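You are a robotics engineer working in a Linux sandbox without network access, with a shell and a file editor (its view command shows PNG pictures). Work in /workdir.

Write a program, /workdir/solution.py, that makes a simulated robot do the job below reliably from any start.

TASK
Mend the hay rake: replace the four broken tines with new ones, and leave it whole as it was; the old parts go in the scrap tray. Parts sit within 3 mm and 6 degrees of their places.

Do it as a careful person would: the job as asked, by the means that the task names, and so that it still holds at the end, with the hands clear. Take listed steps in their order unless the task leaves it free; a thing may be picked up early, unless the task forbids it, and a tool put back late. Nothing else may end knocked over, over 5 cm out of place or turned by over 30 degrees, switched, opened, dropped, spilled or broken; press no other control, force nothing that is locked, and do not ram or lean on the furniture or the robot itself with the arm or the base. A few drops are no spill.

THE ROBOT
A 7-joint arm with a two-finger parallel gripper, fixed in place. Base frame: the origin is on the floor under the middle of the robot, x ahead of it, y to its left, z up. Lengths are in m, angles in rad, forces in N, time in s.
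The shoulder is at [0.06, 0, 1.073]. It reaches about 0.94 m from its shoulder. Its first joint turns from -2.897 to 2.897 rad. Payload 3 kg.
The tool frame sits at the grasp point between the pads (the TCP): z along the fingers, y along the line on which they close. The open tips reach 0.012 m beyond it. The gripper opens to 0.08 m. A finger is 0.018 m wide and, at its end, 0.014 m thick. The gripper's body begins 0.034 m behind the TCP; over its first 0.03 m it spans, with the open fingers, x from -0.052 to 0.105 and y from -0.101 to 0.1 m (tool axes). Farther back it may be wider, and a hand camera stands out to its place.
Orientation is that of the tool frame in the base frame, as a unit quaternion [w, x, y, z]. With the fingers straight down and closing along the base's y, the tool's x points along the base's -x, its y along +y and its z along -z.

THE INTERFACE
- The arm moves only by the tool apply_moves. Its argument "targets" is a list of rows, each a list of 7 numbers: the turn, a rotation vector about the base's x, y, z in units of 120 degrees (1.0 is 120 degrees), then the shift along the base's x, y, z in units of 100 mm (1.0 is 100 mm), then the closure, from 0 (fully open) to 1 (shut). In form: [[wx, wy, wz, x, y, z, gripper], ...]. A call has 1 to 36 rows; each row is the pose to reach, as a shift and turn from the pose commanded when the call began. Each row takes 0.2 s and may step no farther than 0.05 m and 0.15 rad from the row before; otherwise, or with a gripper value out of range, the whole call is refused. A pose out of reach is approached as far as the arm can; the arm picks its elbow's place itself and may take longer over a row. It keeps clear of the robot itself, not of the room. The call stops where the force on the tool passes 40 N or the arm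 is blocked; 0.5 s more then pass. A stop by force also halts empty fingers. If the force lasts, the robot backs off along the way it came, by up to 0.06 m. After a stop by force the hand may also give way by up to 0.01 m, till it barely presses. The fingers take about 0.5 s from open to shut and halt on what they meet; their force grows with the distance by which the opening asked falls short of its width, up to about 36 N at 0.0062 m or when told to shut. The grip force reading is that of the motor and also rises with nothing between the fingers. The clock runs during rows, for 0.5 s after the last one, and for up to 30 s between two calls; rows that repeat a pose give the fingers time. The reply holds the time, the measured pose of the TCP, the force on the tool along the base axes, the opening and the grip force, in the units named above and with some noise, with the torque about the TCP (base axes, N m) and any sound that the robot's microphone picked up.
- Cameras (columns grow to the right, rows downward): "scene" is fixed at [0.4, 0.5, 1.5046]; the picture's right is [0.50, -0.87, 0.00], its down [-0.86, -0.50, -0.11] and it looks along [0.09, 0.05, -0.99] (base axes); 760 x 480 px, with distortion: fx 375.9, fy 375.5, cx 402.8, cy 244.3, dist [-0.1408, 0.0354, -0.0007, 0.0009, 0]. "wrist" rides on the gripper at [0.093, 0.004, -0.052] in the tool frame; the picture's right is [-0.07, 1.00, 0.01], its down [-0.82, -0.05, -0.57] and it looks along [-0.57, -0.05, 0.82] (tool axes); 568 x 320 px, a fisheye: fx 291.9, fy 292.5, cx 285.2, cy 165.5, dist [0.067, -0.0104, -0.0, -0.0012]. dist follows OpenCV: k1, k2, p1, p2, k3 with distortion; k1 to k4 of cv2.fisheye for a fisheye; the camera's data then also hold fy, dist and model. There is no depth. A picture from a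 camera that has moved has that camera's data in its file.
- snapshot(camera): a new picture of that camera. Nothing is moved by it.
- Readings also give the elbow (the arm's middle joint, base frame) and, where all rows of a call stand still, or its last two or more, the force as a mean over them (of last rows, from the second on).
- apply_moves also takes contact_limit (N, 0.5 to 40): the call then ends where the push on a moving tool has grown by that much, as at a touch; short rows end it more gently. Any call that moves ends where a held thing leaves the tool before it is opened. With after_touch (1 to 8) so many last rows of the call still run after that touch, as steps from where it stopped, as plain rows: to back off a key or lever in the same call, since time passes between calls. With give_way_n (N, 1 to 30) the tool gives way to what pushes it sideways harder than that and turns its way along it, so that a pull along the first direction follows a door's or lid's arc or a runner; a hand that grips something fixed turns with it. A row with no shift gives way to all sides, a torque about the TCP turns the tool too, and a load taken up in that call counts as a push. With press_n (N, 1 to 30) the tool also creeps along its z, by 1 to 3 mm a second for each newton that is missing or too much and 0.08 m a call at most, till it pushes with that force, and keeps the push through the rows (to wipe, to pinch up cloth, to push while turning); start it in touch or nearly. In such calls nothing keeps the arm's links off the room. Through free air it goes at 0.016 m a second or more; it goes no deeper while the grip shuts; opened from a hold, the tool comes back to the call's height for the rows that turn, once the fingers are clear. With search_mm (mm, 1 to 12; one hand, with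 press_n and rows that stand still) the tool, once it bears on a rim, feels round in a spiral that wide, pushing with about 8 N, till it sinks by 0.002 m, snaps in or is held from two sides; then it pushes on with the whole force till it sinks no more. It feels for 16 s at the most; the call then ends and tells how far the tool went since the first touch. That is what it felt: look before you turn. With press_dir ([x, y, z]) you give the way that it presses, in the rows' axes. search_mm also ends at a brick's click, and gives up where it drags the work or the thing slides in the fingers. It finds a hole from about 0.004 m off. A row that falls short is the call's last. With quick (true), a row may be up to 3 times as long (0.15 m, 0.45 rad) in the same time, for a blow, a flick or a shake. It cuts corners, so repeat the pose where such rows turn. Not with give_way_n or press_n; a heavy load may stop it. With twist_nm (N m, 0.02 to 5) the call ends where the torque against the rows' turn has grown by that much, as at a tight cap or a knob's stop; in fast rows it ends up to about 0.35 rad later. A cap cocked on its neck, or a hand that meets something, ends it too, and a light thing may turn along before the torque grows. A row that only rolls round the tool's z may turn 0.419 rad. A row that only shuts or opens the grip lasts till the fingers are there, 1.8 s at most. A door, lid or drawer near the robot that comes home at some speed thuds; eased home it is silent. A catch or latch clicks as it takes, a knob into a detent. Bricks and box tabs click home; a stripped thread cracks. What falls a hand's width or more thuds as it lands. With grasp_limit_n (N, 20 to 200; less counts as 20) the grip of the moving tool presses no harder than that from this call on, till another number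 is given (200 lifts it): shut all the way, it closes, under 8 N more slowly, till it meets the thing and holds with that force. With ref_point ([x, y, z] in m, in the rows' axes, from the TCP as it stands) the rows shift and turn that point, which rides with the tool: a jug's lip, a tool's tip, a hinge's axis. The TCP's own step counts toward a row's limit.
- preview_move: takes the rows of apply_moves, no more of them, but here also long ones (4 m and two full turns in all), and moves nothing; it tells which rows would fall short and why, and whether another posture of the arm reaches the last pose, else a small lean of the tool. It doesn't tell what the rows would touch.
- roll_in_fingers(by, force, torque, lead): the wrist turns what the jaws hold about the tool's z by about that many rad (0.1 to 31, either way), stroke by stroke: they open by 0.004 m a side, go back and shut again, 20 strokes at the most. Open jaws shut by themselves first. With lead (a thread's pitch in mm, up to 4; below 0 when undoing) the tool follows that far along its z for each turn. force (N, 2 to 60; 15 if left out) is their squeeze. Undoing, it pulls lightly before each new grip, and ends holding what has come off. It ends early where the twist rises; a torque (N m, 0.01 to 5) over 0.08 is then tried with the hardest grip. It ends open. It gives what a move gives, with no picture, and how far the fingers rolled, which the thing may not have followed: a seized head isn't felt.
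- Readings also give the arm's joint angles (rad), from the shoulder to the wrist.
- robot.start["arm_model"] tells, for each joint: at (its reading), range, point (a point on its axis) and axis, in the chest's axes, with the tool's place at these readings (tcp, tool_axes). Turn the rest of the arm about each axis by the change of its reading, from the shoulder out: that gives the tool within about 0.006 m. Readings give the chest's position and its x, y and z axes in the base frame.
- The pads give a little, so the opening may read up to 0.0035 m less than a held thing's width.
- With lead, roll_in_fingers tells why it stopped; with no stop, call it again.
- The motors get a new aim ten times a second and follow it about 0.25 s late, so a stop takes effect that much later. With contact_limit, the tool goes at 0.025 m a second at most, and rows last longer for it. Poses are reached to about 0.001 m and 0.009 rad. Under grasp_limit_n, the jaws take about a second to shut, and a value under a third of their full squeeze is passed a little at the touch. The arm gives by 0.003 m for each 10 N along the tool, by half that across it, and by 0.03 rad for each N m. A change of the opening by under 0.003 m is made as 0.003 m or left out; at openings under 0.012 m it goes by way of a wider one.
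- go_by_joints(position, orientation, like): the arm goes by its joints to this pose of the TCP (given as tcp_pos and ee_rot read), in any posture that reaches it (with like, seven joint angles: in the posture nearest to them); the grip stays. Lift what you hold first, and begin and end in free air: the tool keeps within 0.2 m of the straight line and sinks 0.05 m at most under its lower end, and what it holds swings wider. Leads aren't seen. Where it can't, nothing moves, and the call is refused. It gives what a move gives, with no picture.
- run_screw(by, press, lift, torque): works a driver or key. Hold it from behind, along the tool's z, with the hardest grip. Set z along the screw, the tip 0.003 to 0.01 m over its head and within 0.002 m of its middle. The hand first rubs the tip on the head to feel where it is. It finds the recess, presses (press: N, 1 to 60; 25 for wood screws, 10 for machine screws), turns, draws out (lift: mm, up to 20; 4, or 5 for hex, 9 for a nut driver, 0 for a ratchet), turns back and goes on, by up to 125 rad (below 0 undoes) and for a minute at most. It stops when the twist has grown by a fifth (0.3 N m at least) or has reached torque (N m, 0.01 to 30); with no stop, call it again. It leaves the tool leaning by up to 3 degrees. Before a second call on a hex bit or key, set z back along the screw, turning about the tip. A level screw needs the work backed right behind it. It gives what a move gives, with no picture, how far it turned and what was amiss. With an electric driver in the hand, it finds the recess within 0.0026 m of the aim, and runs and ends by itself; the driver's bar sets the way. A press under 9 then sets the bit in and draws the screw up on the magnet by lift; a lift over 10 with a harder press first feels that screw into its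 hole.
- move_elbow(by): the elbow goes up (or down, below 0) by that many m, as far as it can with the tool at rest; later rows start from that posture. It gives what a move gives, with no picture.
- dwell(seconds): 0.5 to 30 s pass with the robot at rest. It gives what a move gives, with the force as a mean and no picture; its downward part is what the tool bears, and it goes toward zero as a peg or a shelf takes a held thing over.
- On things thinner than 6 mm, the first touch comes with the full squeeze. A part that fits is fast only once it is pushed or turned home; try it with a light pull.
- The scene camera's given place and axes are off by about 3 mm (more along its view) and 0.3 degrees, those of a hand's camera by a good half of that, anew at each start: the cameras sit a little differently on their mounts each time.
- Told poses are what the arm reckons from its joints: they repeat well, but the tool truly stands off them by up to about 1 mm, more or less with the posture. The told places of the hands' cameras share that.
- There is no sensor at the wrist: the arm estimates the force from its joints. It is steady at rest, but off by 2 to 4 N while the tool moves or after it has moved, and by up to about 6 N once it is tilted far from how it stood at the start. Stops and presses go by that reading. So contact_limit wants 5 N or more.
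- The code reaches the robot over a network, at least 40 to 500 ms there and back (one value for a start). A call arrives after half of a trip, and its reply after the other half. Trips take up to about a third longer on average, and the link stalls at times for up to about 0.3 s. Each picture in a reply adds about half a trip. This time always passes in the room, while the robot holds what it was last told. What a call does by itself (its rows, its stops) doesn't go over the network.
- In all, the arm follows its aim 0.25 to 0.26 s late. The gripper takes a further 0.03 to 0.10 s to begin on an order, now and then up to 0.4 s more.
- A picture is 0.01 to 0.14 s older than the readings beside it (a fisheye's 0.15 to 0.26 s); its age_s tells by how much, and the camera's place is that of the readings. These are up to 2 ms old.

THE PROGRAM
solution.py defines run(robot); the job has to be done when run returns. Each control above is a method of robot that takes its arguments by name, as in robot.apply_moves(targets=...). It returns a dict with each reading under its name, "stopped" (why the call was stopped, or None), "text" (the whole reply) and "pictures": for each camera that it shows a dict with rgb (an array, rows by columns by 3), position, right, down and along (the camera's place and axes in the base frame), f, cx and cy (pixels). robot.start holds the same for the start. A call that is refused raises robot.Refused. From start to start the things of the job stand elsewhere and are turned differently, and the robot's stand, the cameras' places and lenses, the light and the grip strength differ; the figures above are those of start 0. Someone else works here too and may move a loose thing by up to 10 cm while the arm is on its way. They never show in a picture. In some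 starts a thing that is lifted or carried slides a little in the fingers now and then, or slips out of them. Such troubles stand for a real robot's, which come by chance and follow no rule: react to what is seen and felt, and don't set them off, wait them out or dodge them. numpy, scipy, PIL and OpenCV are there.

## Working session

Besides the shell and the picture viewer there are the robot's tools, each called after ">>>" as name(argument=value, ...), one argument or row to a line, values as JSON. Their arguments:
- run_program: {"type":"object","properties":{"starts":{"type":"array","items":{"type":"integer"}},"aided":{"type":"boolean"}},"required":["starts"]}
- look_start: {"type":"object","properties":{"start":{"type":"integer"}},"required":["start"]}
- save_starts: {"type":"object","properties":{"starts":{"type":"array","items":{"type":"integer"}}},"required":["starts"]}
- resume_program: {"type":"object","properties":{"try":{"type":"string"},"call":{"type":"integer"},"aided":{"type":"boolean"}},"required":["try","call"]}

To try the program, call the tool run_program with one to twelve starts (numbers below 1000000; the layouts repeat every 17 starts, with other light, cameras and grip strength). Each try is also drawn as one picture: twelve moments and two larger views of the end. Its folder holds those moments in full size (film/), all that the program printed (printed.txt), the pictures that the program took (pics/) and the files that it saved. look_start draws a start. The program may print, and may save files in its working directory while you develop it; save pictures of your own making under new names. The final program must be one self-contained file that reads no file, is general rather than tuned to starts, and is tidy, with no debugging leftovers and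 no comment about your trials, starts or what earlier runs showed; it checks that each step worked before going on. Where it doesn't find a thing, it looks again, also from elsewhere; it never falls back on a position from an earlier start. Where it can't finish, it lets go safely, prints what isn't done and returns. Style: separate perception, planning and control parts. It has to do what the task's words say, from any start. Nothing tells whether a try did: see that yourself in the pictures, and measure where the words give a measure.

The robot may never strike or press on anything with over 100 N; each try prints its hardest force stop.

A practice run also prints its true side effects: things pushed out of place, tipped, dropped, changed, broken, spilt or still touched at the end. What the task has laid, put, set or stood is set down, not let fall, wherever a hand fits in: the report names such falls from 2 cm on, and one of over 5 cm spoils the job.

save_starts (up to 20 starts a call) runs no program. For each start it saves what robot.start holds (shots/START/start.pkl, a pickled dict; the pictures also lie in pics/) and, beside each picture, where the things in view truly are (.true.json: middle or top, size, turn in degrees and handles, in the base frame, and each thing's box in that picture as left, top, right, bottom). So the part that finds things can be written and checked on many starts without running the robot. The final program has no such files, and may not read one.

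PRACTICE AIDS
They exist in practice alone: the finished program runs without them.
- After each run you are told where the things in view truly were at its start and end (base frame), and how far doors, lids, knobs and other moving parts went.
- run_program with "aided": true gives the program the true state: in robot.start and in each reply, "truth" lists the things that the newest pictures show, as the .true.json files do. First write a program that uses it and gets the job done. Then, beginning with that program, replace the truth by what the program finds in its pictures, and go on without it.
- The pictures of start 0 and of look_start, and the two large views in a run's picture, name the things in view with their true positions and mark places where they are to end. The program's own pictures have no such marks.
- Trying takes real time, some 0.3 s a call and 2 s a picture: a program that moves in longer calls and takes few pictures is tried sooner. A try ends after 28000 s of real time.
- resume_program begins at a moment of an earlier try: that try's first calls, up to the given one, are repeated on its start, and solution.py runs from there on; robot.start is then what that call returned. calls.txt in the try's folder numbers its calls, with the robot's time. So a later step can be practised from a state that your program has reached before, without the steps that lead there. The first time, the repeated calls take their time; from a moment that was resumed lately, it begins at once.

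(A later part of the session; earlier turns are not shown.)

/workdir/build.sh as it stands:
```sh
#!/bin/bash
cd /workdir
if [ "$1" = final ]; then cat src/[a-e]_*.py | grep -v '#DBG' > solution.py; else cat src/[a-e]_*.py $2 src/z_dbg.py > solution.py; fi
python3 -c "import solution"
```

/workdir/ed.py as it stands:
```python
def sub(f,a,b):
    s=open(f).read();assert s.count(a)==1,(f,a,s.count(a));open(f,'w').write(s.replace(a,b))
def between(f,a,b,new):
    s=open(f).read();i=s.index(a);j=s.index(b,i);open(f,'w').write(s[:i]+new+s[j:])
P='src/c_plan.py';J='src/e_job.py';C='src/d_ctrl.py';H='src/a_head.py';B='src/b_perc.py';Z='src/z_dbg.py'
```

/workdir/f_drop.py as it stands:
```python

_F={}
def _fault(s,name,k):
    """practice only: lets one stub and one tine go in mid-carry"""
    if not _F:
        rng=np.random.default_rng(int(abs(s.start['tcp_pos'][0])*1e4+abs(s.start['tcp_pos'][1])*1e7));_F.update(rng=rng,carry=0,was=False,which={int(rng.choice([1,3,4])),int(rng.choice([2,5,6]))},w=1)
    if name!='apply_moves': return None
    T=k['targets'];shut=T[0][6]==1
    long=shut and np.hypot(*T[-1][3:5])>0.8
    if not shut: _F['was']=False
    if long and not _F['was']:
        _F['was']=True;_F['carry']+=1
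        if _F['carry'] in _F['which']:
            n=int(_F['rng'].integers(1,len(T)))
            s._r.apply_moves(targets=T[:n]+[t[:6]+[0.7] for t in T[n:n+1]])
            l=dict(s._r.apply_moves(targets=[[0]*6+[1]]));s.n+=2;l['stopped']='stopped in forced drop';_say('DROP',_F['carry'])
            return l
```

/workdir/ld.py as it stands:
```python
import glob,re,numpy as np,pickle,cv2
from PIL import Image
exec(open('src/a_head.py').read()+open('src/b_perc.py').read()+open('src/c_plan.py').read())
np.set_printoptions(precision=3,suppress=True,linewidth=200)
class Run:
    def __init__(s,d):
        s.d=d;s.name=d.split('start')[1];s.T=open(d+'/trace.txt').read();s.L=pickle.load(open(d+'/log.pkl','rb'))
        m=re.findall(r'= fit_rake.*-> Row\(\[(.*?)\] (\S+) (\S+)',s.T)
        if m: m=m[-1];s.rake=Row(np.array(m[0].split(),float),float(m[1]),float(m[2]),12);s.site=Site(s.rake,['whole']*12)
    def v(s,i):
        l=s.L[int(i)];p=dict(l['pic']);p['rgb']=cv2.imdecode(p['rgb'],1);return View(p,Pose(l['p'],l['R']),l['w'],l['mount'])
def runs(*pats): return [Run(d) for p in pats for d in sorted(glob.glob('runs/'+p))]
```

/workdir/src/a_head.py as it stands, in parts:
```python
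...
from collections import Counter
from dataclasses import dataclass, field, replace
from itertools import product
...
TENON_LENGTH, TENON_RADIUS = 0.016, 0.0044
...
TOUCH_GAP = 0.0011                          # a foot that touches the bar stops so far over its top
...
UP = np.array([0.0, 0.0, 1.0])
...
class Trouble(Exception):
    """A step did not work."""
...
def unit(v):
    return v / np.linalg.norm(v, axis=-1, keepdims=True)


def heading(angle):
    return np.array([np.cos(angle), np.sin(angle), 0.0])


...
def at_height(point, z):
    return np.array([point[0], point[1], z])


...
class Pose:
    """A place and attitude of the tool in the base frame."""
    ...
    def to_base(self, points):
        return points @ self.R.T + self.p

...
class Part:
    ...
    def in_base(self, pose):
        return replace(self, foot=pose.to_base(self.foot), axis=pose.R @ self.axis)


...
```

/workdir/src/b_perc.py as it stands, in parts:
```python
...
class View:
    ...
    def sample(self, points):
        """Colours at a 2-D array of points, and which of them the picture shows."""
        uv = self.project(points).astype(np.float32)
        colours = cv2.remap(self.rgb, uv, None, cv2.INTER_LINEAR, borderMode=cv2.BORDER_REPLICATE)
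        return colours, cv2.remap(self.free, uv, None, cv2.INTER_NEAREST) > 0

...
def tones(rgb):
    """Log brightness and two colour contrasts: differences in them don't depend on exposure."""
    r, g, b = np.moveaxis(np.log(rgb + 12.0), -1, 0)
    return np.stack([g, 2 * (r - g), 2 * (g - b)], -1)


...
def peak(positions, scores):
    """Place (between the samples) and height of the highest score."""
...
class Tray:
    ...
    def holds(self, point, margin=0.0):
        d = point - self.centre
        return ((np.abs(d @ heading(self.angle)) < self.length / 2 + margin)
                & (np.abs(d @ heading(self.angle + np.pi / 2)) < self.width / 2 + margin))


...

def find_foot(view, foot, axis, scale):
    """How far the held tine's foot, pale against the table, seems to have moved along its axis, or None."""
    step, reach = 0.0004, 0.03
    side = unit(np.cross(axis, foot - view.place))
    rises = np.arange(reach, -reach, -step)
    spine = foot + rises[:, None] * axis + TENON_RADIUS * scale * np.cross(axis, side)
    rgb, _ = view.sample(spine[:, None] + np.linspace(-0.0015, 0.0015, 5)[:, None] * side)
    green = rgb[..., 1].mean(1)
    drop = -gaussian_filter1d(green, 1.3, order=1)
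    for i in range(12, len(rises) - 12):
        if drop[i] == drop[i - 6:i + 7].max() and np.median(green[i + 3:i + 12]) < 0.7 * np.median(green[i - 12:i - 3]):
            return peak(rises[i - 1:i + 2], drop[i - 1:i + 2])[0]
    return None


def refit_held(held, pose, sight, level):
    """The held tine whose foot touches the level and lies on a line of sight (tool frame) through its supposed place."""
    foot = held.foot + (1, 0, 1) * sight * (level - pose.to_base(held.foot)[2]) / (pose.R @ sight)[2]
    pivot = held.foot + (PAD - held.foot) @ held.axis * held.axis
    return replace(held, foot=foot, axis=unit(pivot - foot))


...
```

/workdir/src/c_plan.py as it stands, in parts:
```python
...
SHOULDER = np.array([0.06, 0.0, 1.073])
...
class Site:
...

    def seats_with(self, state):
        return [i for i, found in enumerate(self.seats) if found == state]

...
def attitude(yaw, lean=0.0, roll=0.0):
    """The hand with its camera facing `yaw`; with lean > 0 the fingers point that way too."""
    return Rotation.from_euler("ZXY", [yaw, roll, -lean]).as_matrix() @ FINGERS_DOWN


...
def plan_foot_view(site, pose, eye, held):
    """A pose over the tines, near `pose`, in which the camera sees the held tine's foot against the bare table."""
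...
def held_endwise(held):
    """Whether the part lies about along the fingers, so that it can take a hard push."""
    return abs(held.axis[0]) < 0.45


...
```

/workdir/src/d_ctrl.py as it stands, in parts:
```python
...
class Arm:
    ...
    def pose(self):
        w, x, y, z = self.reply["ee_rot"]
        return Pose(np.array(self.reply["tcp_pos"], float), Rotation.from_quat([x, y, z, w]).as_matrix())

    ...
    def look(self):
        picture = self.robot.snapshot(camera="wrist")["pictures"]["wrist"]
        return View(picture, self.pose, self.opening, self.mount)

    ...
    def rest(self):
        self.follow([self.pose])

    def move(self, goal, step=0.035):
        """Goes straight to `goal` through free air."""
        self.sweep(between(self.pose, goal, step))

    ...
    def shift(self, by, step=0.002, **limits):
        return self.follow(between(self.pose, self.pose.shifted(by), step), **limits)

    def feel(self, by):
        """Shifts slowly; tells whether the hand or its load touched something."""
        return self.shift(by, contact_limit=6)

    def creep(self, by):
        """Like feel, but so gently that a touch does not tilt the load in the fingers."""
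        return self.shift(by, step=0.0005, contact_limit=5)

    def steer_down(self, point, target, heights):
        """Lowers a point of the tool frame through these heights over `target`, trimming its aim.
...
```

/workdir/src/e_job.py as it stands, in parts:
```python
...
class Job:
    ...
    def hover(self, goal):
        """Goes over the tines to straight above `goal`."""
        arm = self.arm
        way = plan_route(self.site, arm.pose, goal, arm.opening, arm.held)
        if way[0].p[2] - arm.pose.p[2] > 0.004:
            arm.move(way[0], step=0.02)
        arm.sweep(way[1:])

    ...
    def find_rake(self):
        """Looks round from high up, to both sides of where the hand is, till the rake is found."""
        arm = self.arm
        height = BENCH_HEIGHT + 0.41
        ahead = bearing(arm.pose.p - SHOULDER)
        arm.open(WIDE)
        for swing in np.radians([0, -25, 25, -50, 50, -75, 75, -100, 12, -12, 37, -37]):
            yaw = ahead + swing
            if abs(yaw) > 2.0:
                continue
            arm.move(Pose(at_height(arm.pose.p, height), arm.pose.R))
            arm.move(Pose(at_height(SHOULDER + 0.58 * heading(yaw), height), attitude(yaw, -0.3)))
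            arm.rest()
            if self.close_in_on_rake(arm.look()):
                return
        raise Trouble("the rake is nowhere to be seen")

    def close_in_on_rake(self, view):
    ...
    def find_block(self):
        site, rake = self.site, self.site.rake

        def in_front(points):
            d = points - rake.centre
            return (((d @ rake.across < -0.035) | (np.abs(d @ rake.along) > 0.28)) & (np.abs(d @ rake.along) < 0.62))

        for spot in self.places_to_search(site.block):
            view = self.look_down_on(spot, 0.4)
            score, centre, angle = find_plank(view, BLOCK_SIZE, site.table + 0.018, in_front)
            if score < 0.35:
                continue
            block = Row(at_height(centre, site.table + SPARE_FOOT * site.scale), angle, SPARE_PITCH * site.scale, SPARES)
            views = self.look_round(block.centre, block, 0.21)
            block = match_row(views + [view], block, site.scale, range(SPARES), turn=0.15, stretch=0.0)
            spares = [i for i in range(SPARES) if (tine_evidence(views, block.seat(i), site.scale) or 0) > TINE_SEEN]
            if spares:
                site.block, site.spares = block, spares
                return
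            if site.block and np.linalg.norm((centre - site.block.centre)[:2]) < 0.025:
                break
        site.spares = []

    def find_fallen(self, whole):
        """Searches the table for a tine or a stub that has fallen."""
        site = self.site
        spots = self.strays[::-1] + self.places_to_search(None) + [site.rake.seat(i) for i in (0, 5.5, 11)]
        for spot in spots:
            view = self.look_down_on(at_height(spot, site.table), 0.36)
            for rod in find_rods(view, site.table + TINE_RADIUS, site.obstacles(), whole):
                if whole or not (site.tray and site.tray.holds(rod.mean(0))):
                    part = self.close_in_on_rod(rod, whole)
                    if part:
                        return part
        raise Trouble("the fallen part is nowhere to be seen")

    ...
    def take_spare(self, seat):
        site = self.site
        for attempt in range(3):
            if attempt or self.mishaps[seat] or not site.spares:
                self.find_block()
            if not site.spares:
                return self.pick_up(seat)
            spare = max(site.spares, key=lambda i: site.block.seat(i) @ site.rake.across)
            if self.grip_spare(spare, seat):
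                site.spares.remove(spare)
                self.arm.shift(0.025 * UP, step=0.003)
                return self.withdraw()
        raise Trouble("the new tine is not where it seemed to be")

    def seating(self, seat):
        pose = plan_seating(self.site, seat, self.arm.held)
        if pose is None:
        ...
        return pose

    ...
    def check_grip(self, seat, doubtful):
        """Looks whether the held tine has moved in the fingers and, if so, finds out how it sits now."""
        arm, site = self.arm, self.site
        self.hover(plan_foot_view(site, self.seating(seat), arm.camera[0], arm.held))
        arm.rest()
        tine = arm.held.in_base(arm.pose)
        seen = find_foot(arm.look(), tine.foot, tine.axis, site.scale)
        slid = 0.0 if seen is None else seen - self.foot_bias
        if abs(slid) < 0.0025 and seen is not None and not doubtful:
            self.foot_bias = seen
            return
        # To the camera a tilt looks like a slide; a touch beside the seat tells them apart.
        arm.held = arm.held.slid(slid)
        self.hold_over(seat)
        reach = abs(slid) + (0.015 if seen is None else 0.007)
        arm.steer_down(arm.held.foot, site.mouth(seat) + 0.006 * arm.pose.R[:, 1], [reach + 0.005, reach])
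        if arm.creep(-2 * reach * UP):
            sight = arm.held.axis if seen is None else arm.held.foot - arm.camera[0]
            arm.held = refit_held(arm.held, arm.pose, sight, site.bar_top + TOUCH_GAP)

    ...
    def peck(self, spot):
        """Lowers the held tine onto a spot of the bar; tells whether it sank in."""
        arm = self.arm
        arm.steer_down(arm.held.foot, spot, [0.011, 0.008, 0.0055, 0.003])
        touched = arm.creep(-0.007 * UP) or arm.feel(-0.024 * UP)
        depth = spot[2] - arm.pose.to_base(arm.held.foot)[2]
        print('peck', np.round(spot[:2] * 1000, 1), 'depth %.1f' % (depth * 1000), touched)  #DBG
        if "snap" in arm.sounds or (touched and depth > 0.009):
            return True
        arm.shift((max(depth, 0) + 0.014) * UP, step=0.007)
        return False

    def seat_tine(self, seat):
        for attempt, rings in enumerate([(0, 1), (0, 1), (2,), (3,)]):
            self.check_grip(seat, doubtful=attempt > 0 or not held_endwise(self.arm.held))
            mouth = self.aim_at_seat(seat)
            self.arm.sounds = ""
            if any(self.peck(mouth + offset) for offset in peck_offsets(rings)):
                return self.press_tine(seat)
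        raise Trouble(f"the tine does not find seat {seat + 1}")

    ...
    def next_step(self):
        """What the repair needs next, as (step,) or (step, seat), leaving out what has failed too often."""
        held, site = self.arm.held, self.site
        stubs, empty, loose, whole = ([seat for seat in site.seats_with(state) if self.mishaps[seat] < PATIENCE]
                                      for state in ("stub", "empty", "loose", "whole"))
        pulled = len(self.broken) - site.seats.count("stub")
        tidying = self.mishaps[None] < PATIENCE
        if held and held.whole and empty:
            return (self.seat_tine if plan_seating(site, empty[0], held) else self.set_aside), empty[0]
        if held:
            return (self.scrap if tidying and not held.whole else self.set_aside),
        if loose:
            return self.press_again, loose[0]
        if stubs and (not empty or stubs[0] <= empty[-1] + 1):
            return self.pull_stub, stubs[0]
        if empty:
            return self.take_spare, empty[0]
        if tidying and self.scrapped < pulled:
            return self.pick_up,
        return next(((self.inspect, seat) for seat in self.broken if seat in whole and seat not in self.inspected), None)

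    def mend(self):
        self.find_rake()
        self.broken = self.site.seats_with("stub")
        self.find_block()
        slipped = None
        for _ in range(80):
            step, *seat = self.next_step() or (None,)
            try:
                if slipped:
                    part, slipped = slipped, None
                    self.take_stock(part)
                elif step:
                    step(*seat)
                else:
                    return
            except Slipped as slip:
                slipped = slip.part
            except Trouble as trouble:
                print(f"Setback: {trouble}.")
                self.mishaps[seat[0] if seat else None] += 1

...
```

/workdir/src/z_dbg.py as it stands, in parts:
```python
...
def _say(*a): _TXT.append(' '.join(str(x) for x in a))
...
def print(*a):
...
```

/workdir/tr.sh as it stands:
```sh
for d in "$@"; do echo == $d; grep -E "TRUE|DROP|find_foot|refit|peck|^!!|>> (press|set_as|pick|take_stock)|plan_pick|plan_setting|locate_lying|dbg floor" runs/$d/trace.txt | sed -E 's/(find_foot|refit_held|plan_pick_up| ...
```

View /workdir/v/a.png

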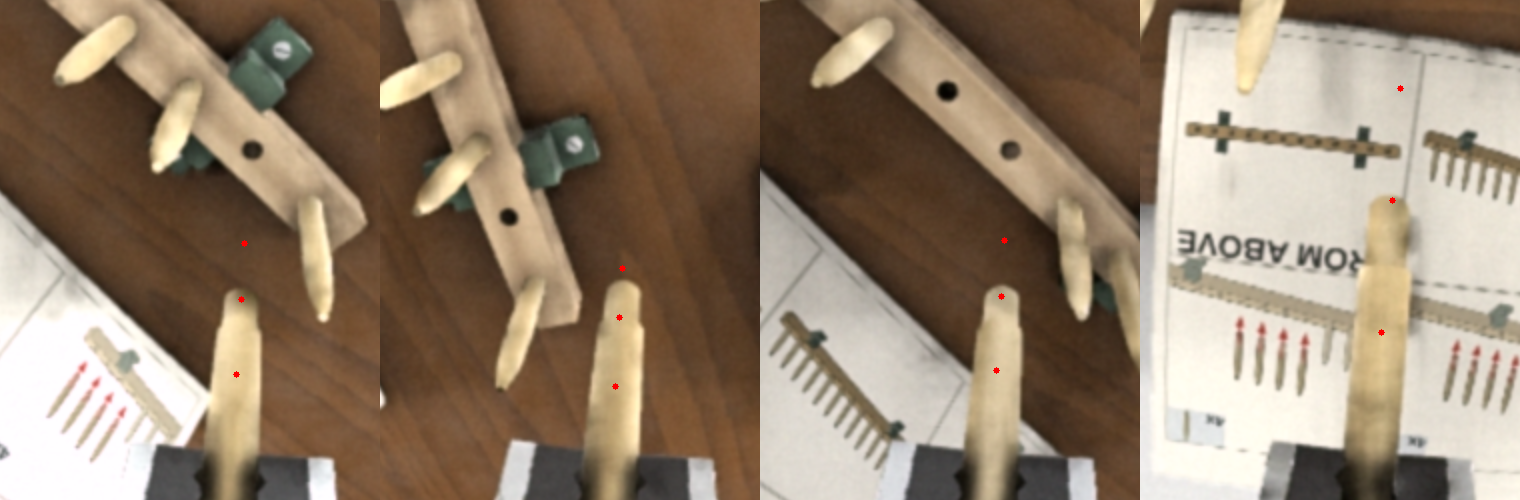

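```bash
cd /workdir && python3 - <<'E'
from ed import *
between(B,'def find_foot','def refit_held','''def find_foot(view, foot, axis, scale):
    """How far the held tine's foot, seen against the table, seems to have moved along its axis, or None."""
    step, reach = 0.0004, 0.03
    side = unit(np.cross(axis, foot - view.place))
    rises = np.arange(reach, -reach, -step)
    spine = foot + rises[:, None] * axis + TENON_RADIUS * scale * np.cross(axis, side)
    offsets = np.array([-0.009, -0.008, 0.008, 0.009, -0.0015, -0.0005, 0.0005, 0.0015])
    colours = tones(view.sample(spine[:, None] + offsets[:, None] * side)[0])
    table = np.median(colours[rises < 0.01, :4], axis=(0, 1))
    contrast = np.linalg.norm(colours[:, 4:].mean(1) - table, axis=-1)
    shaft = np.median(contrast[:25])
    end = np.argmax(uniform_filter1d(contrast, 5) < 0.2 * shaft)
    if shaft < 0.4 or end < 14:
        return None
    drop = -gaussian_filter1d(contrast, 1.3, order=1)
    return peak(rises[end - 8:end + 2], drop[end - 8:end + 2])[0]


''')
sub(J,'''        self.hover(plan_foot_view(site, self.seating(seat), arm.camera[0], arm.held))
        arm.rest()
        tine = arm.held.in_base(arm.pose)
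        seen = find_foot(arm.look(), tine.foot, tine.axis, site.scale)
''','''        seen = None
        if held_endwise(arm.held):
            self.hover(plan_foot_view(site, self.seating(seat), arm.camera[0], arm.held))
            arm.rest()
            tine = arm.held.in_base(arm.pose)
            seen = find_foot(arm.look(), tine.foot, tine.axis, site.scale)
''')
sub(J,'doubtful=attempt > 0 or not held_endwise(self.arm.held))','doubtful=attempt > 0)')
sub(J,'(touched and depth > 0.009)','(touched and 0.009 < depth < 0.019)')
E
cat > t_ff2.py <<'E'
from ld import *
import sys
for r in runs(*sys.argv[1:]):
    row=[]
    for m in re.findall(r'= find_foot V(\d+) \[(.*?)\] \[(.*?)\] (\S+) -> (\S+)',r.T):
        f=find_foot(r.v(m[0]),np.array(m[1].split(),float),unit(np.array(m[2].split(),float)),float(m[3]))
        row.append('%s/%s'%('N' if f is None else '%.1f'%(f*1000),'N' if m[4]=='None' else '%.1f'%(1000*float(m[4]))))
    print(r.name,*row,end=' | ')
E
python3 t_ff2.py '014*' '016*' '017*' '022*' '023*'; for d in runs/022* runs/023*; do grep -o 'q \[.*\]' $d/trace.txt | tr -d 'q[]' | awk '{for(i=1;i<4;i++){if(NR==1||$i<a[i])a[i]=$i;if(NR==1||$i>b[i])b[i]=$i}}END{print a[1],b[1],"|",a[2],b[2],"|",a[3],b[3]}'; done; grep -c short runs/02[23]*/trace.txt
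```

```text
110 1.3/1.3 1.2/1.2 0.8/1.1 N/0.7 | 111 0.5/0.5 -0.9/-0.9 -0.4/-0.3 N/0.7 | 112 | 113 0.6/0.9 | 114 0.6/1.1 1.0/1.5 -0.1/0.3 0.5/0.7 | 115 | 116 0.0/0.5 0.3/0.5 -1.0/-0.6 N/0.4 | 117 1.1/1.4 0.4/0.6 1.2/1.6 N/1.1 | 118 0.1/1.0 -0.2/0.6 -0.1/0.9 N/0.6 | 112 0.9/1.2 0.5/0.8 0.7/1.1 N/0.8 | 113 0.7/0.9 -0.1/0.3 1.1/1.4 1.6/1.9 | 115 1.0/1.0 -0.2/-0.0 -0.2/-0.0 0.8/1.1 | 200 0.2/0.5 0.5/0.9 0.1/0.6 0.8/1.2 | 201 0.2/0.4 2.0/2.0 -0.8/-0.4 N/1.2 | 202 -0.2/0.0 -0.3/-0.0 0.5/0.8 N/0.9 | 203 0.8/1.2 -0.9/-0.4 1.5/1.7 N/1.4 | 204 -1.3/-0.6 -1.1/-0.2 -1.0/-0.1 -1.0/-0.1 | 205 -0.1/-0.1 -0.1/0.1 0.7/0.9 | 206 0.6/1.0 0.6/1.2 0.8/1.3 | 207 0.5/0.6 1.0/1.1 1.6/1.6 | 208 -7.2/0.8 0.4/0.6 | 209 -7.2/-7.2 8.7/8.7 7.2/7.6 -17.5/-16.7 | 210 -8.1/-7.9 10.1/10.4 6.9/7.6 -18.4/-18.0 | 205 0.6/8.0 -15.2/-14.9 0.3/0.7 0.4/-8.8 N/-18.7 N/-9.3 | 206 0.2/0.7 0.6/0.8 0.6/1.1 | 207 0.8/1.1 1.2/1.4 0.6/1.1 0.7/0.8 | 0.2 2.1 | -1.3 0.4 | -0.9 0.7
0.8 2.1 | -1.5 0.1 | -0.7 0.9
-0.9 1.9 | -0.5 1.6 | -2.5 0.8
-0.8 2.4 | -1.7 2.4 | -1.1 1.2
-1.2 2.1 | -1.2 2.2 | -2.1 1.3
runs/022_start209/trace.txt:0
runs/022_start210/trace.txt:0
runs/023_start205/trace.txt:0
runs/023_start206/trace.txt:0
runs/023_start207/trace.txt:5
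```

```bash
cd /workdir && grep -B4 -A5 short runs/023_start207/trace.txt | grep -v -E "chest|joints allow" | cut -c1-330 | head -16; grep short runs/023_start207/trace.txt | cut -c1-200
```

```text
   #472 apply 1 809.6 [-0.0681, 0.4054, 0.9026] F [-1.2, 0.2, 1.6] w 0.08 g 0.0 q [ 0.7  1.3 -0.7]   
   #473 snap V72
  = find_rods V72 0.7528 arr(1617, 4) False -> [[-0.3204  0.1444 -0.2739  0.1804],[ 0.0007  0.5195 -0.0361  0.5388]] (0.1s)
   #474 apply 6 813.4 [-0.1024, 0.3505, 0.9164] F [-1.0, 1.2, 0.2] w 0.08 g 0.0 q [ 0.7  1.7 -1.4]  elbow: [0.2342, 0.2579, 1.1729]
out of reach, approached as far as the arm can: row 5 (row 5: the arm would meet the robot's body; short by 0.007 m and 0.052 rad)
   #475 apply 1 814.5 [-0.1024, 0.3506, 0.9164] F [-1.0, 1.2, 0.2] w 0.08 g 0.0 q [ 0.7  1.7 -1.4]  elbow: [0.2342, 0.2579, 1.1729]
out of reach, approached as far as the arm can: row 1 (row 1: the arm would meet the robot's body; short by 0.021 m and 0.14 rad)
   #476 apply 10 817.3 [-0.0247, 0.4771, 0.921] F [-1.5, 0.0, 1.9] w 0.08 g 0.0 q [ 0.7  1.6 -0.9]   
   #477 apply 1 818.3 [-0.0247, 0.4769, 0.921] F [-1.3, 0.1, 2.0] w 0.08 g 0.0 q [ 0.7  1.6 -0.9]   
--
   #486 apply 1 829.5 [-0.0275, 0.41, 0.9022] F [0.2, 2.3, 0.4] w 0.08 g 0.1 q [ 0.4  1.6 -1.4]   
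   #487 snap V76
  = find_rods V76 0.7528 arr(1617, 4) False -> [[ 0.0096  0.512  -0.0252  0.5395],[-0.0292  0.5447 -0.0537  0.5808]] (0.1s)
   #488 apply 6 831.9 [-0.0594, 0.3555, 0.9164] F [-0.9, 0.7, -0.7] w 0.08 g 0.1 q [ 0.5  1.7 -1.4]  elbow: [0.2609, 0.2171, 1.2119]
out of reach, approached as far as the arm can: row 5 (row 5: the arm would meet the robot's body; short by 0.004 m and 0.035 rad)
   #489 apply 10 835.1 [-0.0141, 0.4922, 0.921] F [-1.7, -0.3, 1.0] w 0.08 g 0.0 q [ 0.8  1.5 -1.1]   
out of reach, approached as far as the arm can: row 5 (row 5: the arm would meet the robot's body; short by 0.007 m and 0.052 rad)
out of reach, approached as far as the arm can: row 1 (row 1: the arm would meet the robot's body; short by 0.021 m and 0.14 rad)
out of reach, approached as far as the arm can: row 5 (row 5: the arm would meet the robot's body; short by 0.004 m and 0.035 rad)
out of reach, approached as far as the arm can: row 4 (row 4: the arm would meet the robot's body; short by 0.005 m and 0.035 rad)
out of reach, approached as far as the arm can: row 5 (row 5: the arm would meet the robot's body; short by 0.015 m and 0.105 rad)
```

```bash
cd /workdir && python3 - <<'E'
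from ed import *
sub(P,'''    def seats_with(self''','''    def near_rake(self, point):
        d = point - self.rake.centre
        return abs(d @ self.rake.across) < 0.23 and abs(d @ self.rake.along) < 0.5

    def seats_with(self''')
sub(J,'''                if whole or not (site.tray and site.tray.holds(rod.mean(0))):
''','''                scrapped = not whole and site.tray and site.tray.holds(rod.mean(0))
                if site.near_rake(rod.mean(0)) and not scrapped:
''')
sub(J,'''            arm.move(Pose(at_height(arm.pose.p, height), arm.pose.R))
            arm.move(Pose(at_height(SHOULDER + 0.58 * heading(yaw), height), attitude(yaw, -0.3)))
            arm.rest()
            if self.close_in_on_rake(arm.look()):
                return
''','''            with suppress(Trouble):
                arm.move(Pose(at_height(arm.pose.p, height), arm.pose.R))
                arm.move(Pose(at_height(SHOULDER + 0.58 * heading(yaw), height), attitude(yaw, -0.3)))
                arm.rest()
                if self.close_in_on_rake(arm.look()):
                    return
''')
sub(H,'from dataclasses','from contextlib import suppress\nfrom dataclasses')
sub(J,'''        self.find_block()
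        slipped = None
''','''        slipped = None
''')
sub(J,'''                break
        site.spares = []
''','''                break
        site.spares = []
        if site.block is None:
            raise Trouble("the new tines are nowhere to be seen")
''')
sub(J,'''        if held and held.whole and empty:
''','''        if site.block is None:
            return (self.find_block,) if tidying else None
        if held and held.whole and empty:
''')
E
cat > f_move.py <<'E'

# practice only: spoils the belief of where the tray and the block are
_M=dict(t=0,s=0,l=0)
_ps=plan_scrapping
def plan_scrapping(site,held):
    _M['t']+=1
    if _M['t'] in (1,4):
        d=(0.09 if _M['t']==1 else -0.035)*site.rake.along
        site.tray=replace(site.tray,centre=site.tray.centre+d);site.litter=site.litter+d;_say('DROP tray')
    return _ps(site,held)
_ts=Job.take_spare
def _ts2(self,seat):
    _M['s']+=1;b=self.site.block
    d={1:b.pitch*b.along,2:-b.pitch*b.along,3:0.05*b.along-0.04*b.across}.get(_M['s'],0)
    self.site.block=replace(b,centre=b.centre+d);_say('DROP block')
    _ts(self,seat)
Job.take_spare=_ts2
_lt=locate_tine
def locate_tine(views,foot,scale):
    f=_lt(views,foot,scale)
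    if _M['s']==4 and not _M['l'] and f is not None: _M['l']=1;_say('DROP late');return f+np.array([-0.02,-0.015,0])
    return f
E
./build.sh x f_move.py
```

```text
(no output)
```

>>> run_program(
  starts=[211,212],
)

```text
start 211: the program ran to its end; ended at 683 s after 399 calls; force stops 0; side effects: none; picture: runs/024_start211/film.png
truly, at the start (base frame, m): tine middle [0.435, 0.655, 0.803], turned -54.0 degrees; tine middle [0.514, 0.208, 0.79], turned 120.0 degrees; tine middle [0.483, 0.59, 0.803], turned -54.0 degrees; tine middle [0.507, 0.558, 0.803], turned -54.0 degrees; tine middle [0.555, 0.193, 0.79], turned 122.0 degrees; tine middle [0.595, 0.178, 0.79], turned -138.0 degrees; tine middle [0.578, 0.46, 0.803], turned -54.0 degrees; tine middle [0.602, 0.428, 0.803], turned -54.0 degrees; tine middle [0.626, 0.395, 0.803], turned -54.0 degrees; tine middle [0.635, 0.162, 0.79], turned -50.0 degrees; tine middle [0.673, 0.33, 0.803], turned -54.0 degrees; tine middle [0.697, 0.297, 0.803], turned -54.0 degrees; broken tine middle [0.459, 0.623, 0.783], turned -54.0 degrees; broken tine middle [0.53, 0.525, 0.783], turned -54.0 degrees; broken tine middle [0.554, 0.493, 0.783], turned -54.0 degrees; broken tine middle [0.649, 0.363, 0.783], turned -54.0 degrees
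truly, at the end (base frame, m): tine middle [0.435, 0.655, 0.803], turned -54.0 degrees; tine middle [0.649, 0.363, 0.803], turned 91.0 degrees; tine middle [0.483, 0.59, 0.803], turned -54.0 degrees; tine middle [0.507, 0.558, 0.803], turned -54.0 degrees; tine middle [0.53, 0.525, 0.803], turned 178.0 degrees; tine middle [0.554, 0.493, 0.803], turned -78.0 degrees; tine middle [0.578, 0.46, 0.803], turned -54.0 degrees; tine middle [0.602, 0.428, 0.803], turned -54.0 degrees; tine middle [0.626, 0.395, 0.803], turned -54.0 degrees; tine middle [0.459, 0.623, 0.803], turned 13.0 degrees; tine middle [0.673, 0.33, 0.803], turned -54.0 degrees; tine middle [0.697, 0.297, 0.803], turned -54.0 degrees; broken tine middle [0.294, 0.581, 0.741], turned 13.0 degrees; broken tine middle [0.253, 0.615, 0.741], turned 48.0 degrees; broken tine middle [0.31, 0.568, 0.748], turned -37.0 degrees; broken tine middle [0.268, 0.634, 0.741], turned 61.0 degrees
pecks 4 snaps 4 troubles []

start 212: the program ran to its end; ended at 683 s after 445 calls; force stops 0; side effects: none; picture: runs/024_start212/film.png
truly, at the start (base frame, m): tine middle [0.492, 0.625, 0.817], turned -58.0 degrees; tine middle [0.545, 0.205, 0.804], turned 178.0 degrees; tine middle [0.534, 0.559, 0.817], turned -58.0 degrees; tine middle [0.555, 0.526, 0.817], turned -58.0 degrees; tine middle [0.583, 0.187, 0.804], turned -180.0 degrees; tine middle [0.621, 0.169, 0.804], turned 151.0 degrees; tine middle [0.618, 0.427, 0.817], turned -58.0 degrees; tine middle [0.639, 0.394, 0.817], turned -58.0 degrees; tine middle [0.66, 0.361, 0.817], turned -58.0 degrees; tine middle [0.659, 0.151, 0.804], turned -54.0 degrees; tine middle [0.702, 0.295, 0.817], turned -58.0 degrees; tine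 middle [0.723, 0.262, 0.817], turned -58.0 degrees; broken tine middle [0.513, 0.592, 0.798], turned -58.0 degrees; broken tine middle [0.576, 0.493, 0.798], turned -58.0 degrees; broken tine middle [0.597, 0.46, 0.798], turned -58.0 degrees; broken tine middle [0.681, 0.328, 0.798], turned -58.0 degrees
truly, at the end (base frame, m): tine middle [0.492, 0.625, 0.817], turned -58.0 degrees; tine middle [0.681, 0.328, 0.817], turned 145.0 degrees; tine middle [0.534, 0.559, 0.817], turned -58.0 degrees; tine middle [0.555, 0.526, 0.817], turned -58.0 degrees; tine middle [0.576, 0.493, 0.817], turned -127.0 degrees; tine middle [0.597, 0.46, 0.817], turned -154.0 degrees; tine middle [0.618, 0.427, 0.817], turned -58.0 degrees; tine middle [0.639, 0.394, 0.817], turned -58.0 degrees; tine middle [0.66, 0.361, 0.817], turned -58.0 degrees; tine middle [0.513, 0.592, 0.817], turned 6.0 degrees; tine middle [0.702, 0.295, 0.817], turned -58.0 degrees; tine middle [0.723, 0.262, 0.817], turned -58.0 degrees; broken tine middle [0.403, 0.642, 0.757], turned 41.0 degrees; broken tine middle [0.336, 0.648, 0.757], turned 120.0 degrees; broken tine middle [0.392, 0.564, 0.757], turned 91.0 degrees; broken tine middle [0.383, 0.602, 0.757], turned 44.0 degrees
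pecks 10 snaps 4 troubles []
```

```bash
cd /workdir && for d in runs/024*; do echo == $d; grep -E "DROP|tray_in|>> find_block|locate_tine.*None|last look|^!!" $d/trace.txt | sed -E 's/(tray_in_place|locate_tine).* -> /\1 /; s/ \([0-9.]+s\)//; s/PRINT dbg //' | cut -c1-40 | tr '\n' ';'; done
```

```text
== runs/024_start211
>> find_block ;DROP tray;  = tray_in_place False;  = tray_in_place True;DROP block;  = locate_tine None;>> find_block ;last look 0.7010623443320138;  = tray_in_place True;DROP tray;  = tray_in_place False;  = tray_in_place True;DROP block;last look 0.7057539901606578;DROP block;  = locate_tine None;>> find_block ;last look 0.7076130509388711;  = tray_in_place True;DROP block;DROP late;last look 0.21648541216924388;>> find_block ;last look 0.7046068625275248;== runs/024_start212
>> find_block ;DROP tray;  = tray_in_place False;  = tray_in_place True;DROP block;  = locate_tine None;>> find_block ;last look 0.6772743540796946;  = tray_in_place True;DROP tray;  = tray_in_place False;  = tray_in_place True;DROP block;last look 0.6983812583897225;DROP block;  = locate_tine None;>> find_block ;last look 0.6537195167665906;  = tray_in_place True;DROP block;DROP late;last look 0.16897693976623762;>> find_block ;last look 0.6932029843972038;
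```

```bash
cd /workdir && grep -E "find_foot|hole-lat|find_hole.*None|peck|plan_tine_grip|locate_tine|fit_rake" runs/024_start212/trace.txt | sed -E 's/(find_foot|plan_tine_grip|locate_tine|fit_rake).* -> /\1 /; s/ \([0-9.]+s\)//; s/PRINT //' | head -40
```

```text
  = fit_rake Row([0.6081 0.4446 0.7681] -1.0045 0.0392 12)
  = locate_tine None
  = locate_tine [0.6597 0.1514 0.7548]
  = plan_tine_grip Pose([0.6597 0.1514 0.8253] yaw 15 tilt 0)
  = find_foot 0.0010
  hole-lattice [-0.51 -0.01  0.  ]
peck [513.5 593.7] depth 14.3 True
  = locate_tine [0.5838 0.1874 0.7548]
  = plan_tine_grip Pose([0.5838 0.1874 0.8253] yaw 21 tilt 0)
  = find_foot -0.0005
  hole-lattice [-0.07  0.07  0.  ]
peck [576.5 494.3] depth 0.5 True
peck [577.8 494.3] depth 0.5 True
peck [577.1 495.4] depth 0.3 True
peck [575.8 495.4] depth -1.5 True
peck [575.2 494.3] depth -1.2 True
peck [575.8 493.1] depth -0.1 True
peck [577.1 493.1] depth 14.3 True
  = locate_tine None
  = locate_tine [0.6217 0.1695 0.7548]
  = plan_tine_grip Pose([0.6217 0.1695 0.8253] yaw 18 tilt 0)
  = find_foot 0.0007
  hole-lattice [-0.1   0.01 -0.  ]
peck [597.6 461.2] depth 14.4 True
  = locate_tine [0.5257 0.1903 0.7548]
  = plan_tine_grip Pose([0.5257 0.1903 0.8253] yaw 21 tilt 0)
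  = locate_tine [0.5457 0.2054 0.7548]
  = plan_tine_grip Pose([0.5457 0.2054 0.8253] yaw 24 tilt 0)
  = find_foot 0.0011
  hole-lattice [-0.36  0.22  0.  ]
peck [681.8 328.9] depth 14.7 True
  = locate_tine [0.513  0.5935 0.7681]
  = locate_tine [0.5767 0.4946 0.7681]
  = locate_tine [0.5978 0.4615 0.7681]
  = locate_tine [0.6818 0.329  0.7681]
```

View /workdir/runs/024_start211/film.png

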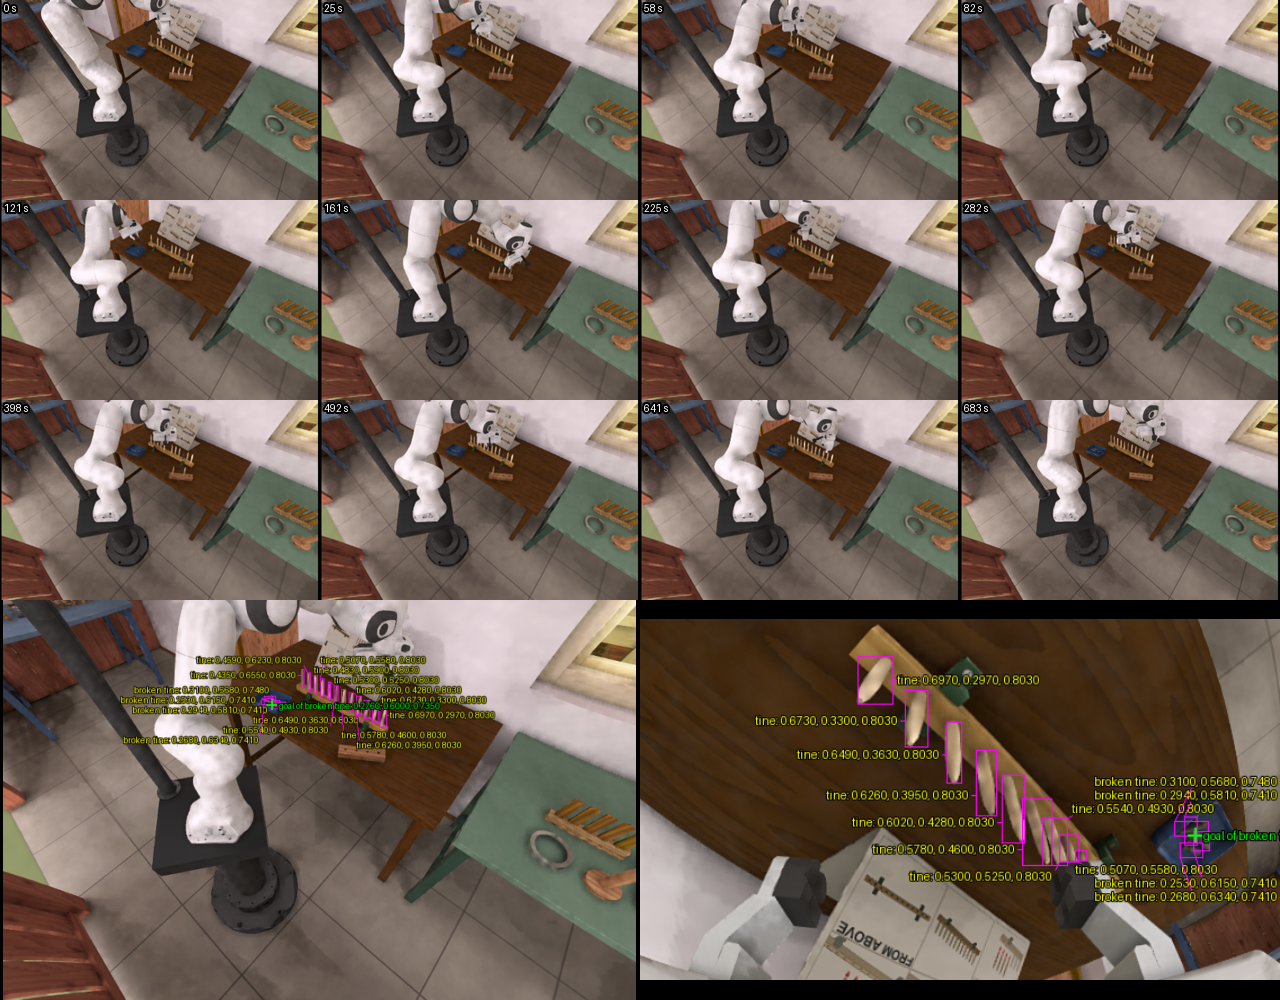

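```bash
cd /workdir && python3 - <<'E'
from ed import *
between(J,'    def peck(','    def seat_tine','''    def peck(self, spot):
        """Lowers the held tine onto a spot of the bar; tells whether it sank in."""
        arm = self.arm

        def depth():
            return spot[2] + TOUCH_GAP - arm.pose.to_base(arm.held.foot)[2]

        arm.steer_down(arm.held.foot, spot, [0.011, 0.008, 0.0055, 0.003])
        arm.creep(-0.007 * UP)
        in_mouth = depth() > 0.0009
        print('dbg creep %.1f' % (depth() * 1000))  #DBG
        sunk = in_mouth and arm.feel(-0.024 * UP) and 0.010 < depth() < 0.020
        print('peck', np.round(spot[:2] * 1000, 1), 'depth %.1f' % (depth() * 1000), sunk)  #DBG
        if sunk or "snap" in arm.sounds:
            return True
        arm.shift((max(depth(), 0) + 0.013) * UP, step=0.007)
        return False

''')
E
./build.sh x f_drop.py
```

```text
(no output)
```

>>> run_program(
  starts=[205,213,214],
)

```text
start 205: the program ran to its end; ended at 796 s after 505 calls; force stops 1, the hardest at 40 N; side effects: none; picture: runs/025_start205/film.png
truly, at the start (base frame, m): tine middle [0.215, 0.76, 0.819], turned -45.0 degrees; tine middle [0.437, 0.373, 0.805], turned 41.0 degrees; tine middle [0.27, 0.704, 0.819], turned -45.0 degrees; tine middle [0.297, 0.676, 0.819], turned -45.0 degrees; tine middle [0.473, 0.352, 0.805], turned 126.0 degrees; tine middle [0.509, 0.33, 0.805], turned 83.0 degrees; tine middle [0.38, 0.592, 0.819], turned -45.0 degrees; tine middle [0.407, 0.565, 0.819], turned -45.0 degrees; tine middle [0.435, 0.537, 0.819], turned -45.0 degrees; tine middle [0.545, 0.309, 0.805], turned -177.0 degrees; tine middle [0.49, 0.481, 0.819], turned -45.0 degrees; tine middle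 [0.517, 0.453, 0.819], turned -45.0 degrees; broken tine middle [0.242, 0.732, 0.8], turned -45.0 degrees; broken tine middle [0.325, 0.648, 0.8], turned -45.0 degrees; broken tine middle [0.352, 0.62, 0.8], turned -45.0 degrees; broken tine middle [0.462, 0.509, 0.8], turned -45.0 degrees
truly, at the end (base frame, m): tine middle [0.215, 0.76, 0.819], turned -45.0 degrees; tine middle [0.352, 0.62, 0.819], turned 80.0 degrees; tine middle [0.27, 0.704, 0.819], turned -45.0 degrees; tine middle [0.297, 0.676, 0.819], turned -45.0 degrees; tine middle [0.325, 0.648, 0.819], turned -174.0 degrees; tine middle [0.242, 0.732, 0.819], turned 147.0 degrees; tine middle [0.38, 0.592, 0.819], turned -45.0 degrees; tine middle [0.407, 0.565, 0.819], turned -45.0 degrees; tine middle [0.435, 0.537, 0.819], turned -45.0 degrees; tine middle [0.462, 0.509, 0.819], turned 66.0 degrees; tine middle [0.49, 0.481, 0.819], turned -45.0 degrees; tine middle [0.517, 0.453, 0.819], turned -45.0 degrees; broken tine middle [0.043, 0.683, 0.758], turned -55.0 degrees; broken tine middle [0.058, 0.644, 0.758], turned -115.0 degrees; broken tine middle [0.026, 0.71, 0.758], turned 124.0 degrees; broken tine middle [0.014, 0.719, 0.758], turned 132.0 degrees
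pecks 4 snaps 4 troubles ["Slipped('a part slipped out of the fingers')", "Trouble('the hand did not get where it should')"]

start 213: the program ran to its end; ended at 886 s after 487 calls; force stops 0; side effects: hr broken3 was dropped, not set down; picture: runs/025_start213/film.png
truly, at the start (base frame, m): tine middle [0.212, 0.687, 0.8], turned -38.0 degrees; tine middle [0.4, 0.28, 0.787], turned 51.0 degrees; tine middle [0.274, 0.639, 0.8], turned -38.0 degrees; tine middle [0.305, 0.616, 0.8], turned -38.0 degrees; tine middle [0.44, 0.294, 0.787], turned -3.0 degrees; tine middle [0.479, 0.307, 0.787], turned 150.0 degrees; tine middle [0.397, 0.544, 0.8], turned -38.0 degrees; tine middle [0.428, 0.52, 0.8], turned -38.0 degrees; tine middle [0.459, 0.497, 0.8], turned -38.0 degrees; tine middle [0.519, 0.32, 0.787], turned 101.0 degrees; tine middle [0.521, 0.449, 0.8], turned -38.0 degrees; tine middle [0.552, 0.425, 0.8], turned -38.0 degrees; broken tine middle [0.243, 0.663, 0.781], turned -38.0 degrees; broken tine middle [0.336, 0.592, 0.781], turned -38.0 degrees; broken tine middle [0.367, 0.568, 0.781], turned -38.0 degrees; broken tine middle [0.49, 0.473, 0.781], turned -38.0 degrees
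truly, at the end (base frame, m): tine middle [0.212, 0.687, 0.8], turned -38.0 degrees; tine middle [0.367, 0.568, 0.8], turned 105.0 degrees; tine middle [0.274, 0.639, 0.8], turned -38.0 degrees; tine middle [0.305, 0.616, 0.8], turned -38.0 degrees; tine middle [0.309, 0.502, 0.736], turned 60.0 degrees; tine middle [0.336, 0.592, 0.8], turned -152.0 degrees; tine middle [0.397, 0.544, 0.8], turned -38.0 degrees; tine middle [0.428, 0.52, 0.8], turned -38.0 degrees; tine middle [0.459, 0.497, 0.8], turned -38.0 degrees; tine middle [0.243, 0.663, 0.8], turned 158.0 degrees; tine middle [0.521, 0.449, 0.8], turned -38.0 degrees; tine middle [0.552, 0.425, 0.8], turned -38.0 degrees; broken tine middle [0.258, 0.409, 0.74], turned -131.0 degrees; broken tine middle [0.231, 0.495, 0.74], turned -69.0 degrees; broken tine middle [0.293, 0.391, 0.739], turned 129.0 degrees; broken tine middle [0.251, 0.465, 0.74], turned 111.0 degrees
Not done: seat 10 is empty.
pecks 3 snaps 3 troubles ["Slipped('a part slipped out of the fingers')", "Trouble('the fallen part is nowhere to be seen')", "Trouble('the fingers did not find the part')"]

start 214: the program ran to its end; ended at 762 s after 445 calls; force stops 0; side effects: hr broken1 was dropped, not set down; picture: runs/025_start214/film.png
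truly, at the start (base frame, m): tine middle [0.513, 0.618, 0.812], turned -58.0 degrees; tine middle [0.621, 0.235, 0.798], turned 174.0 degrees; tine middle [0.555, 0.549, 0.812], turned -58.0 degrees; tine middle [0.577, 0.514, 0.812], turned -58.0 degrees; tine middle [0.652, 0.205, 0.798], turned 161.0 degrees; tine middle [0.684, 0.175, 0.798], turned 8.0 degrees; tine middle [0.641, 0.41, 0.812], turned -58.0 degrees; tine middle [0.662, 0.376, 0.812], turned -58.0 degrees; tine middle [0.684, 0.341, 0.812], turned -58.0 degrees; tine middle [0.716, 0.146, 0.798], turned 35.0 degrees; tine middle [0.727, 0.272, 0.812], turned -58.0 degrees; tine middle [0.748, 0.237, 0.812], turned -58.0 degrees; broken tine middle [0.534, 0.583, 0.792], turned -58.0 degrees; broken tine middle [0.598, 0.479, 0.792], turned -58.0 degrees; broken tine middle [0.62, 0.445, 0.792], turned -58.0 degrees; broken tine middle [0.705, 0.306, 0.792], turned -58.0 degrees
truly, at the end (base frame, m): tine middle [0.513, 0.618, 0.812], turned -58.0 degrees; tine middle [0.62, 0.445, 0.812], turned -138.0 degrees; tine middle [0.555, 0.549, 0.812], turned -58.0 degrees; tine middle [0.577, 0.514, 0.812], turned -58.0 degrees; tine middle [0.572, 0.453, 0.745], turned 37.0 degrees; tine middle [0.598, 0.479, 0.812], turned 62.0 degrees; tine middle [0.641, 0.41, 0.812], turned -58.0 degrees; tine middle [0.662, 0.376, 0.812], turned -58.0 degrees; tine middle [0.684, 0.341, 0.812], turned -58.0 degrees; tine middle [0.534, 0.583, 0.812], turned 94.0 degrees; tine middle [0.727, 0.272, 0.812], turned -58.0 degrees; tine middle [0.748, 0.237, 0.812], turned -58.0 degrees; broken tine middle [0.451, 0.553, 0.745], turned -137.0 degrees; broken tine middle [0.458, 0.464, 0.749], turned 32.0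 degrees; broken tine middle [0.404, 0.503, 0.749], turned 46.0 degrees; broken tine middle [0.419, 0.521, 0.749], turned 62.0 degrees
Not done: seat 10 is empty; only 3 old parts were seen in the tray.
pecks 3 snaps 3 troubles ["Slipped('a part slipped out of the fingers')", "Trouble('the hand cannot get at the fallen part')"]
```

```bash
cd /workdir && N=36 ./tr.sh 025_start205 025_start213 025_start214 | grep -v -E "press_tine|find_foot -> -?0.00[01]|!! (pick_up|take_spare|seat_tine Sl|scrap Sl)|dbg floor" | uniq | cut -c1-110
```

```text
== 025_start205
!! find_tray Slipped('a part slipped out of the fingers')
>> take_stock  Part(False [0.1238 0.7116 0.9044] [-0.001   0.137   0.9906] 0.0607)
DROP 2
!! check_grip Slipped('a part slipped out of the fingers')
>> take_stock  Part(True [0.4838 0.3929 0.8948] [ 0.0003 -0.0006  1.    ] 0.0984)
15.5 
DROP 4
!! find_tray Trouble('the hand did not get where it should')
!! scrap Trouble('the hand did not get where it should')
15.7 
16.0 
!! find_tray Slipped('a part slipped out of the fingers')
>> take_stock  Part(False [0.3014 0.5811 0.9005] [-0.0028  0.0953  0.9954] 0.0607)
>> pick_up  9
  = locate_lying -> Part(True [0.4486 0.3998 0.7557] [-0.853   0.5219 -0.    ] 0.0984)
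  = plan_pick_up -> [Pose([0.4066 0.4255 0.7628] yaw 149 tilt 0),0.0210]
>> set_aside  9
  = plan_setting_aside -> Pose([0.2742 0.5325 0.7812] yaw 150 tilt 25)
>> pick_up  9
  = locate_lying -> Part(True [0.3244 0.5033 0.7554] [-0.8593  0.5115 -0.    ] 0.0984)
  = plan_pick_up -> [Pose([0.266  0.5381 0.7653] yaw 149 tilt 48),0.0210]
  = refit_held -> Part(True [0.0383 0.     0.057 ] [-0.671   0.     -0.7415] 0.0984)
15.4 
>> press_again  9
== 025_start213
  = find_foot -> 0.0025
15.7 
DROP 4
!! find_tray Slipped('a part slipped out of the fingers')
>> take_stock  Part(False [0.3415 0.551  0.8795] [0.0478 0.1143 0.9923] 0.0606)
15.5 
DROP 6
!! check_grip Slipped('a part slipped out of the fingers')
>> take_stock  Part(True [0.3912 0.4765 0.8754] [-0.0059 -0.0031  1.    ] 0.0982)
15.0 
>> pick_up  9
  = locate_lying -> Part(True [0.3018 0.5328 0.738 ] [ 0.8054 -0.5927 -0.    ] 0.0982)
  = plan_pick_up -> [Pose([0.3626 0.487  0.7471] yaw 24 tilt 15),0.0676]
>> pick_up  9
!! find_fallen Trouble('the fallen part is nowhere to be seen')
>> pick_up  9
!! find_fallen Trouble('the fallen part is nowhere to be seen')
>> pick_up  9
!! find_fallen Trouble('the fallen part is nowhere to be seen')
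== 025_start214
DROP 1
!! find_tray Slipped('a part slipped out of the fingers')
>> take_stock  Part(False [0.4776 0.5015 0.9061] [0.2561 0.3275 0.9095] 0.0631)
16.3 
16.5 
DROP 6
!! check_grip Slipped('a part slipped out of the fingers')
>> take_stock  Part(True [0.6229 0.42   0.8919] [0.0003 0.0022 1.    ] 0.1022)
16.2 
>> pick_up  9
  = locate_lying -> Part(True [0.6006 0.4131 0.748 ] [-0.5919  0.806  -0.    ] 0.1022)
!! plan_pick_up Trouble('the hand cannot get at the fallen part')
>> pick_up  9
  = locate_lying -> Part(True [0.6012 0.4123 0.748 ] [-0.5889  0.8082 -0.    ] 0.1022)
!! plan_pick_up Trouble('the hand cannot get at the fallen part')
>> pick_up  9
  = locate_lying -> Part(True [0.6023 0.4116 0.748 ] [-0.5986  0.8011  0.    ] 0.1022)
!! plan_pick_up Trouble('the hand cannot get at the fallen part')
>> pick_up  9
  = locate_lying -> Part(True [0.6016 0.4122 0.748 ] [-0.5936  0.8048 -0.    ] 0.1022)
!! plan_pick_up Trouble('the hand cannot get at the fallen part')
```

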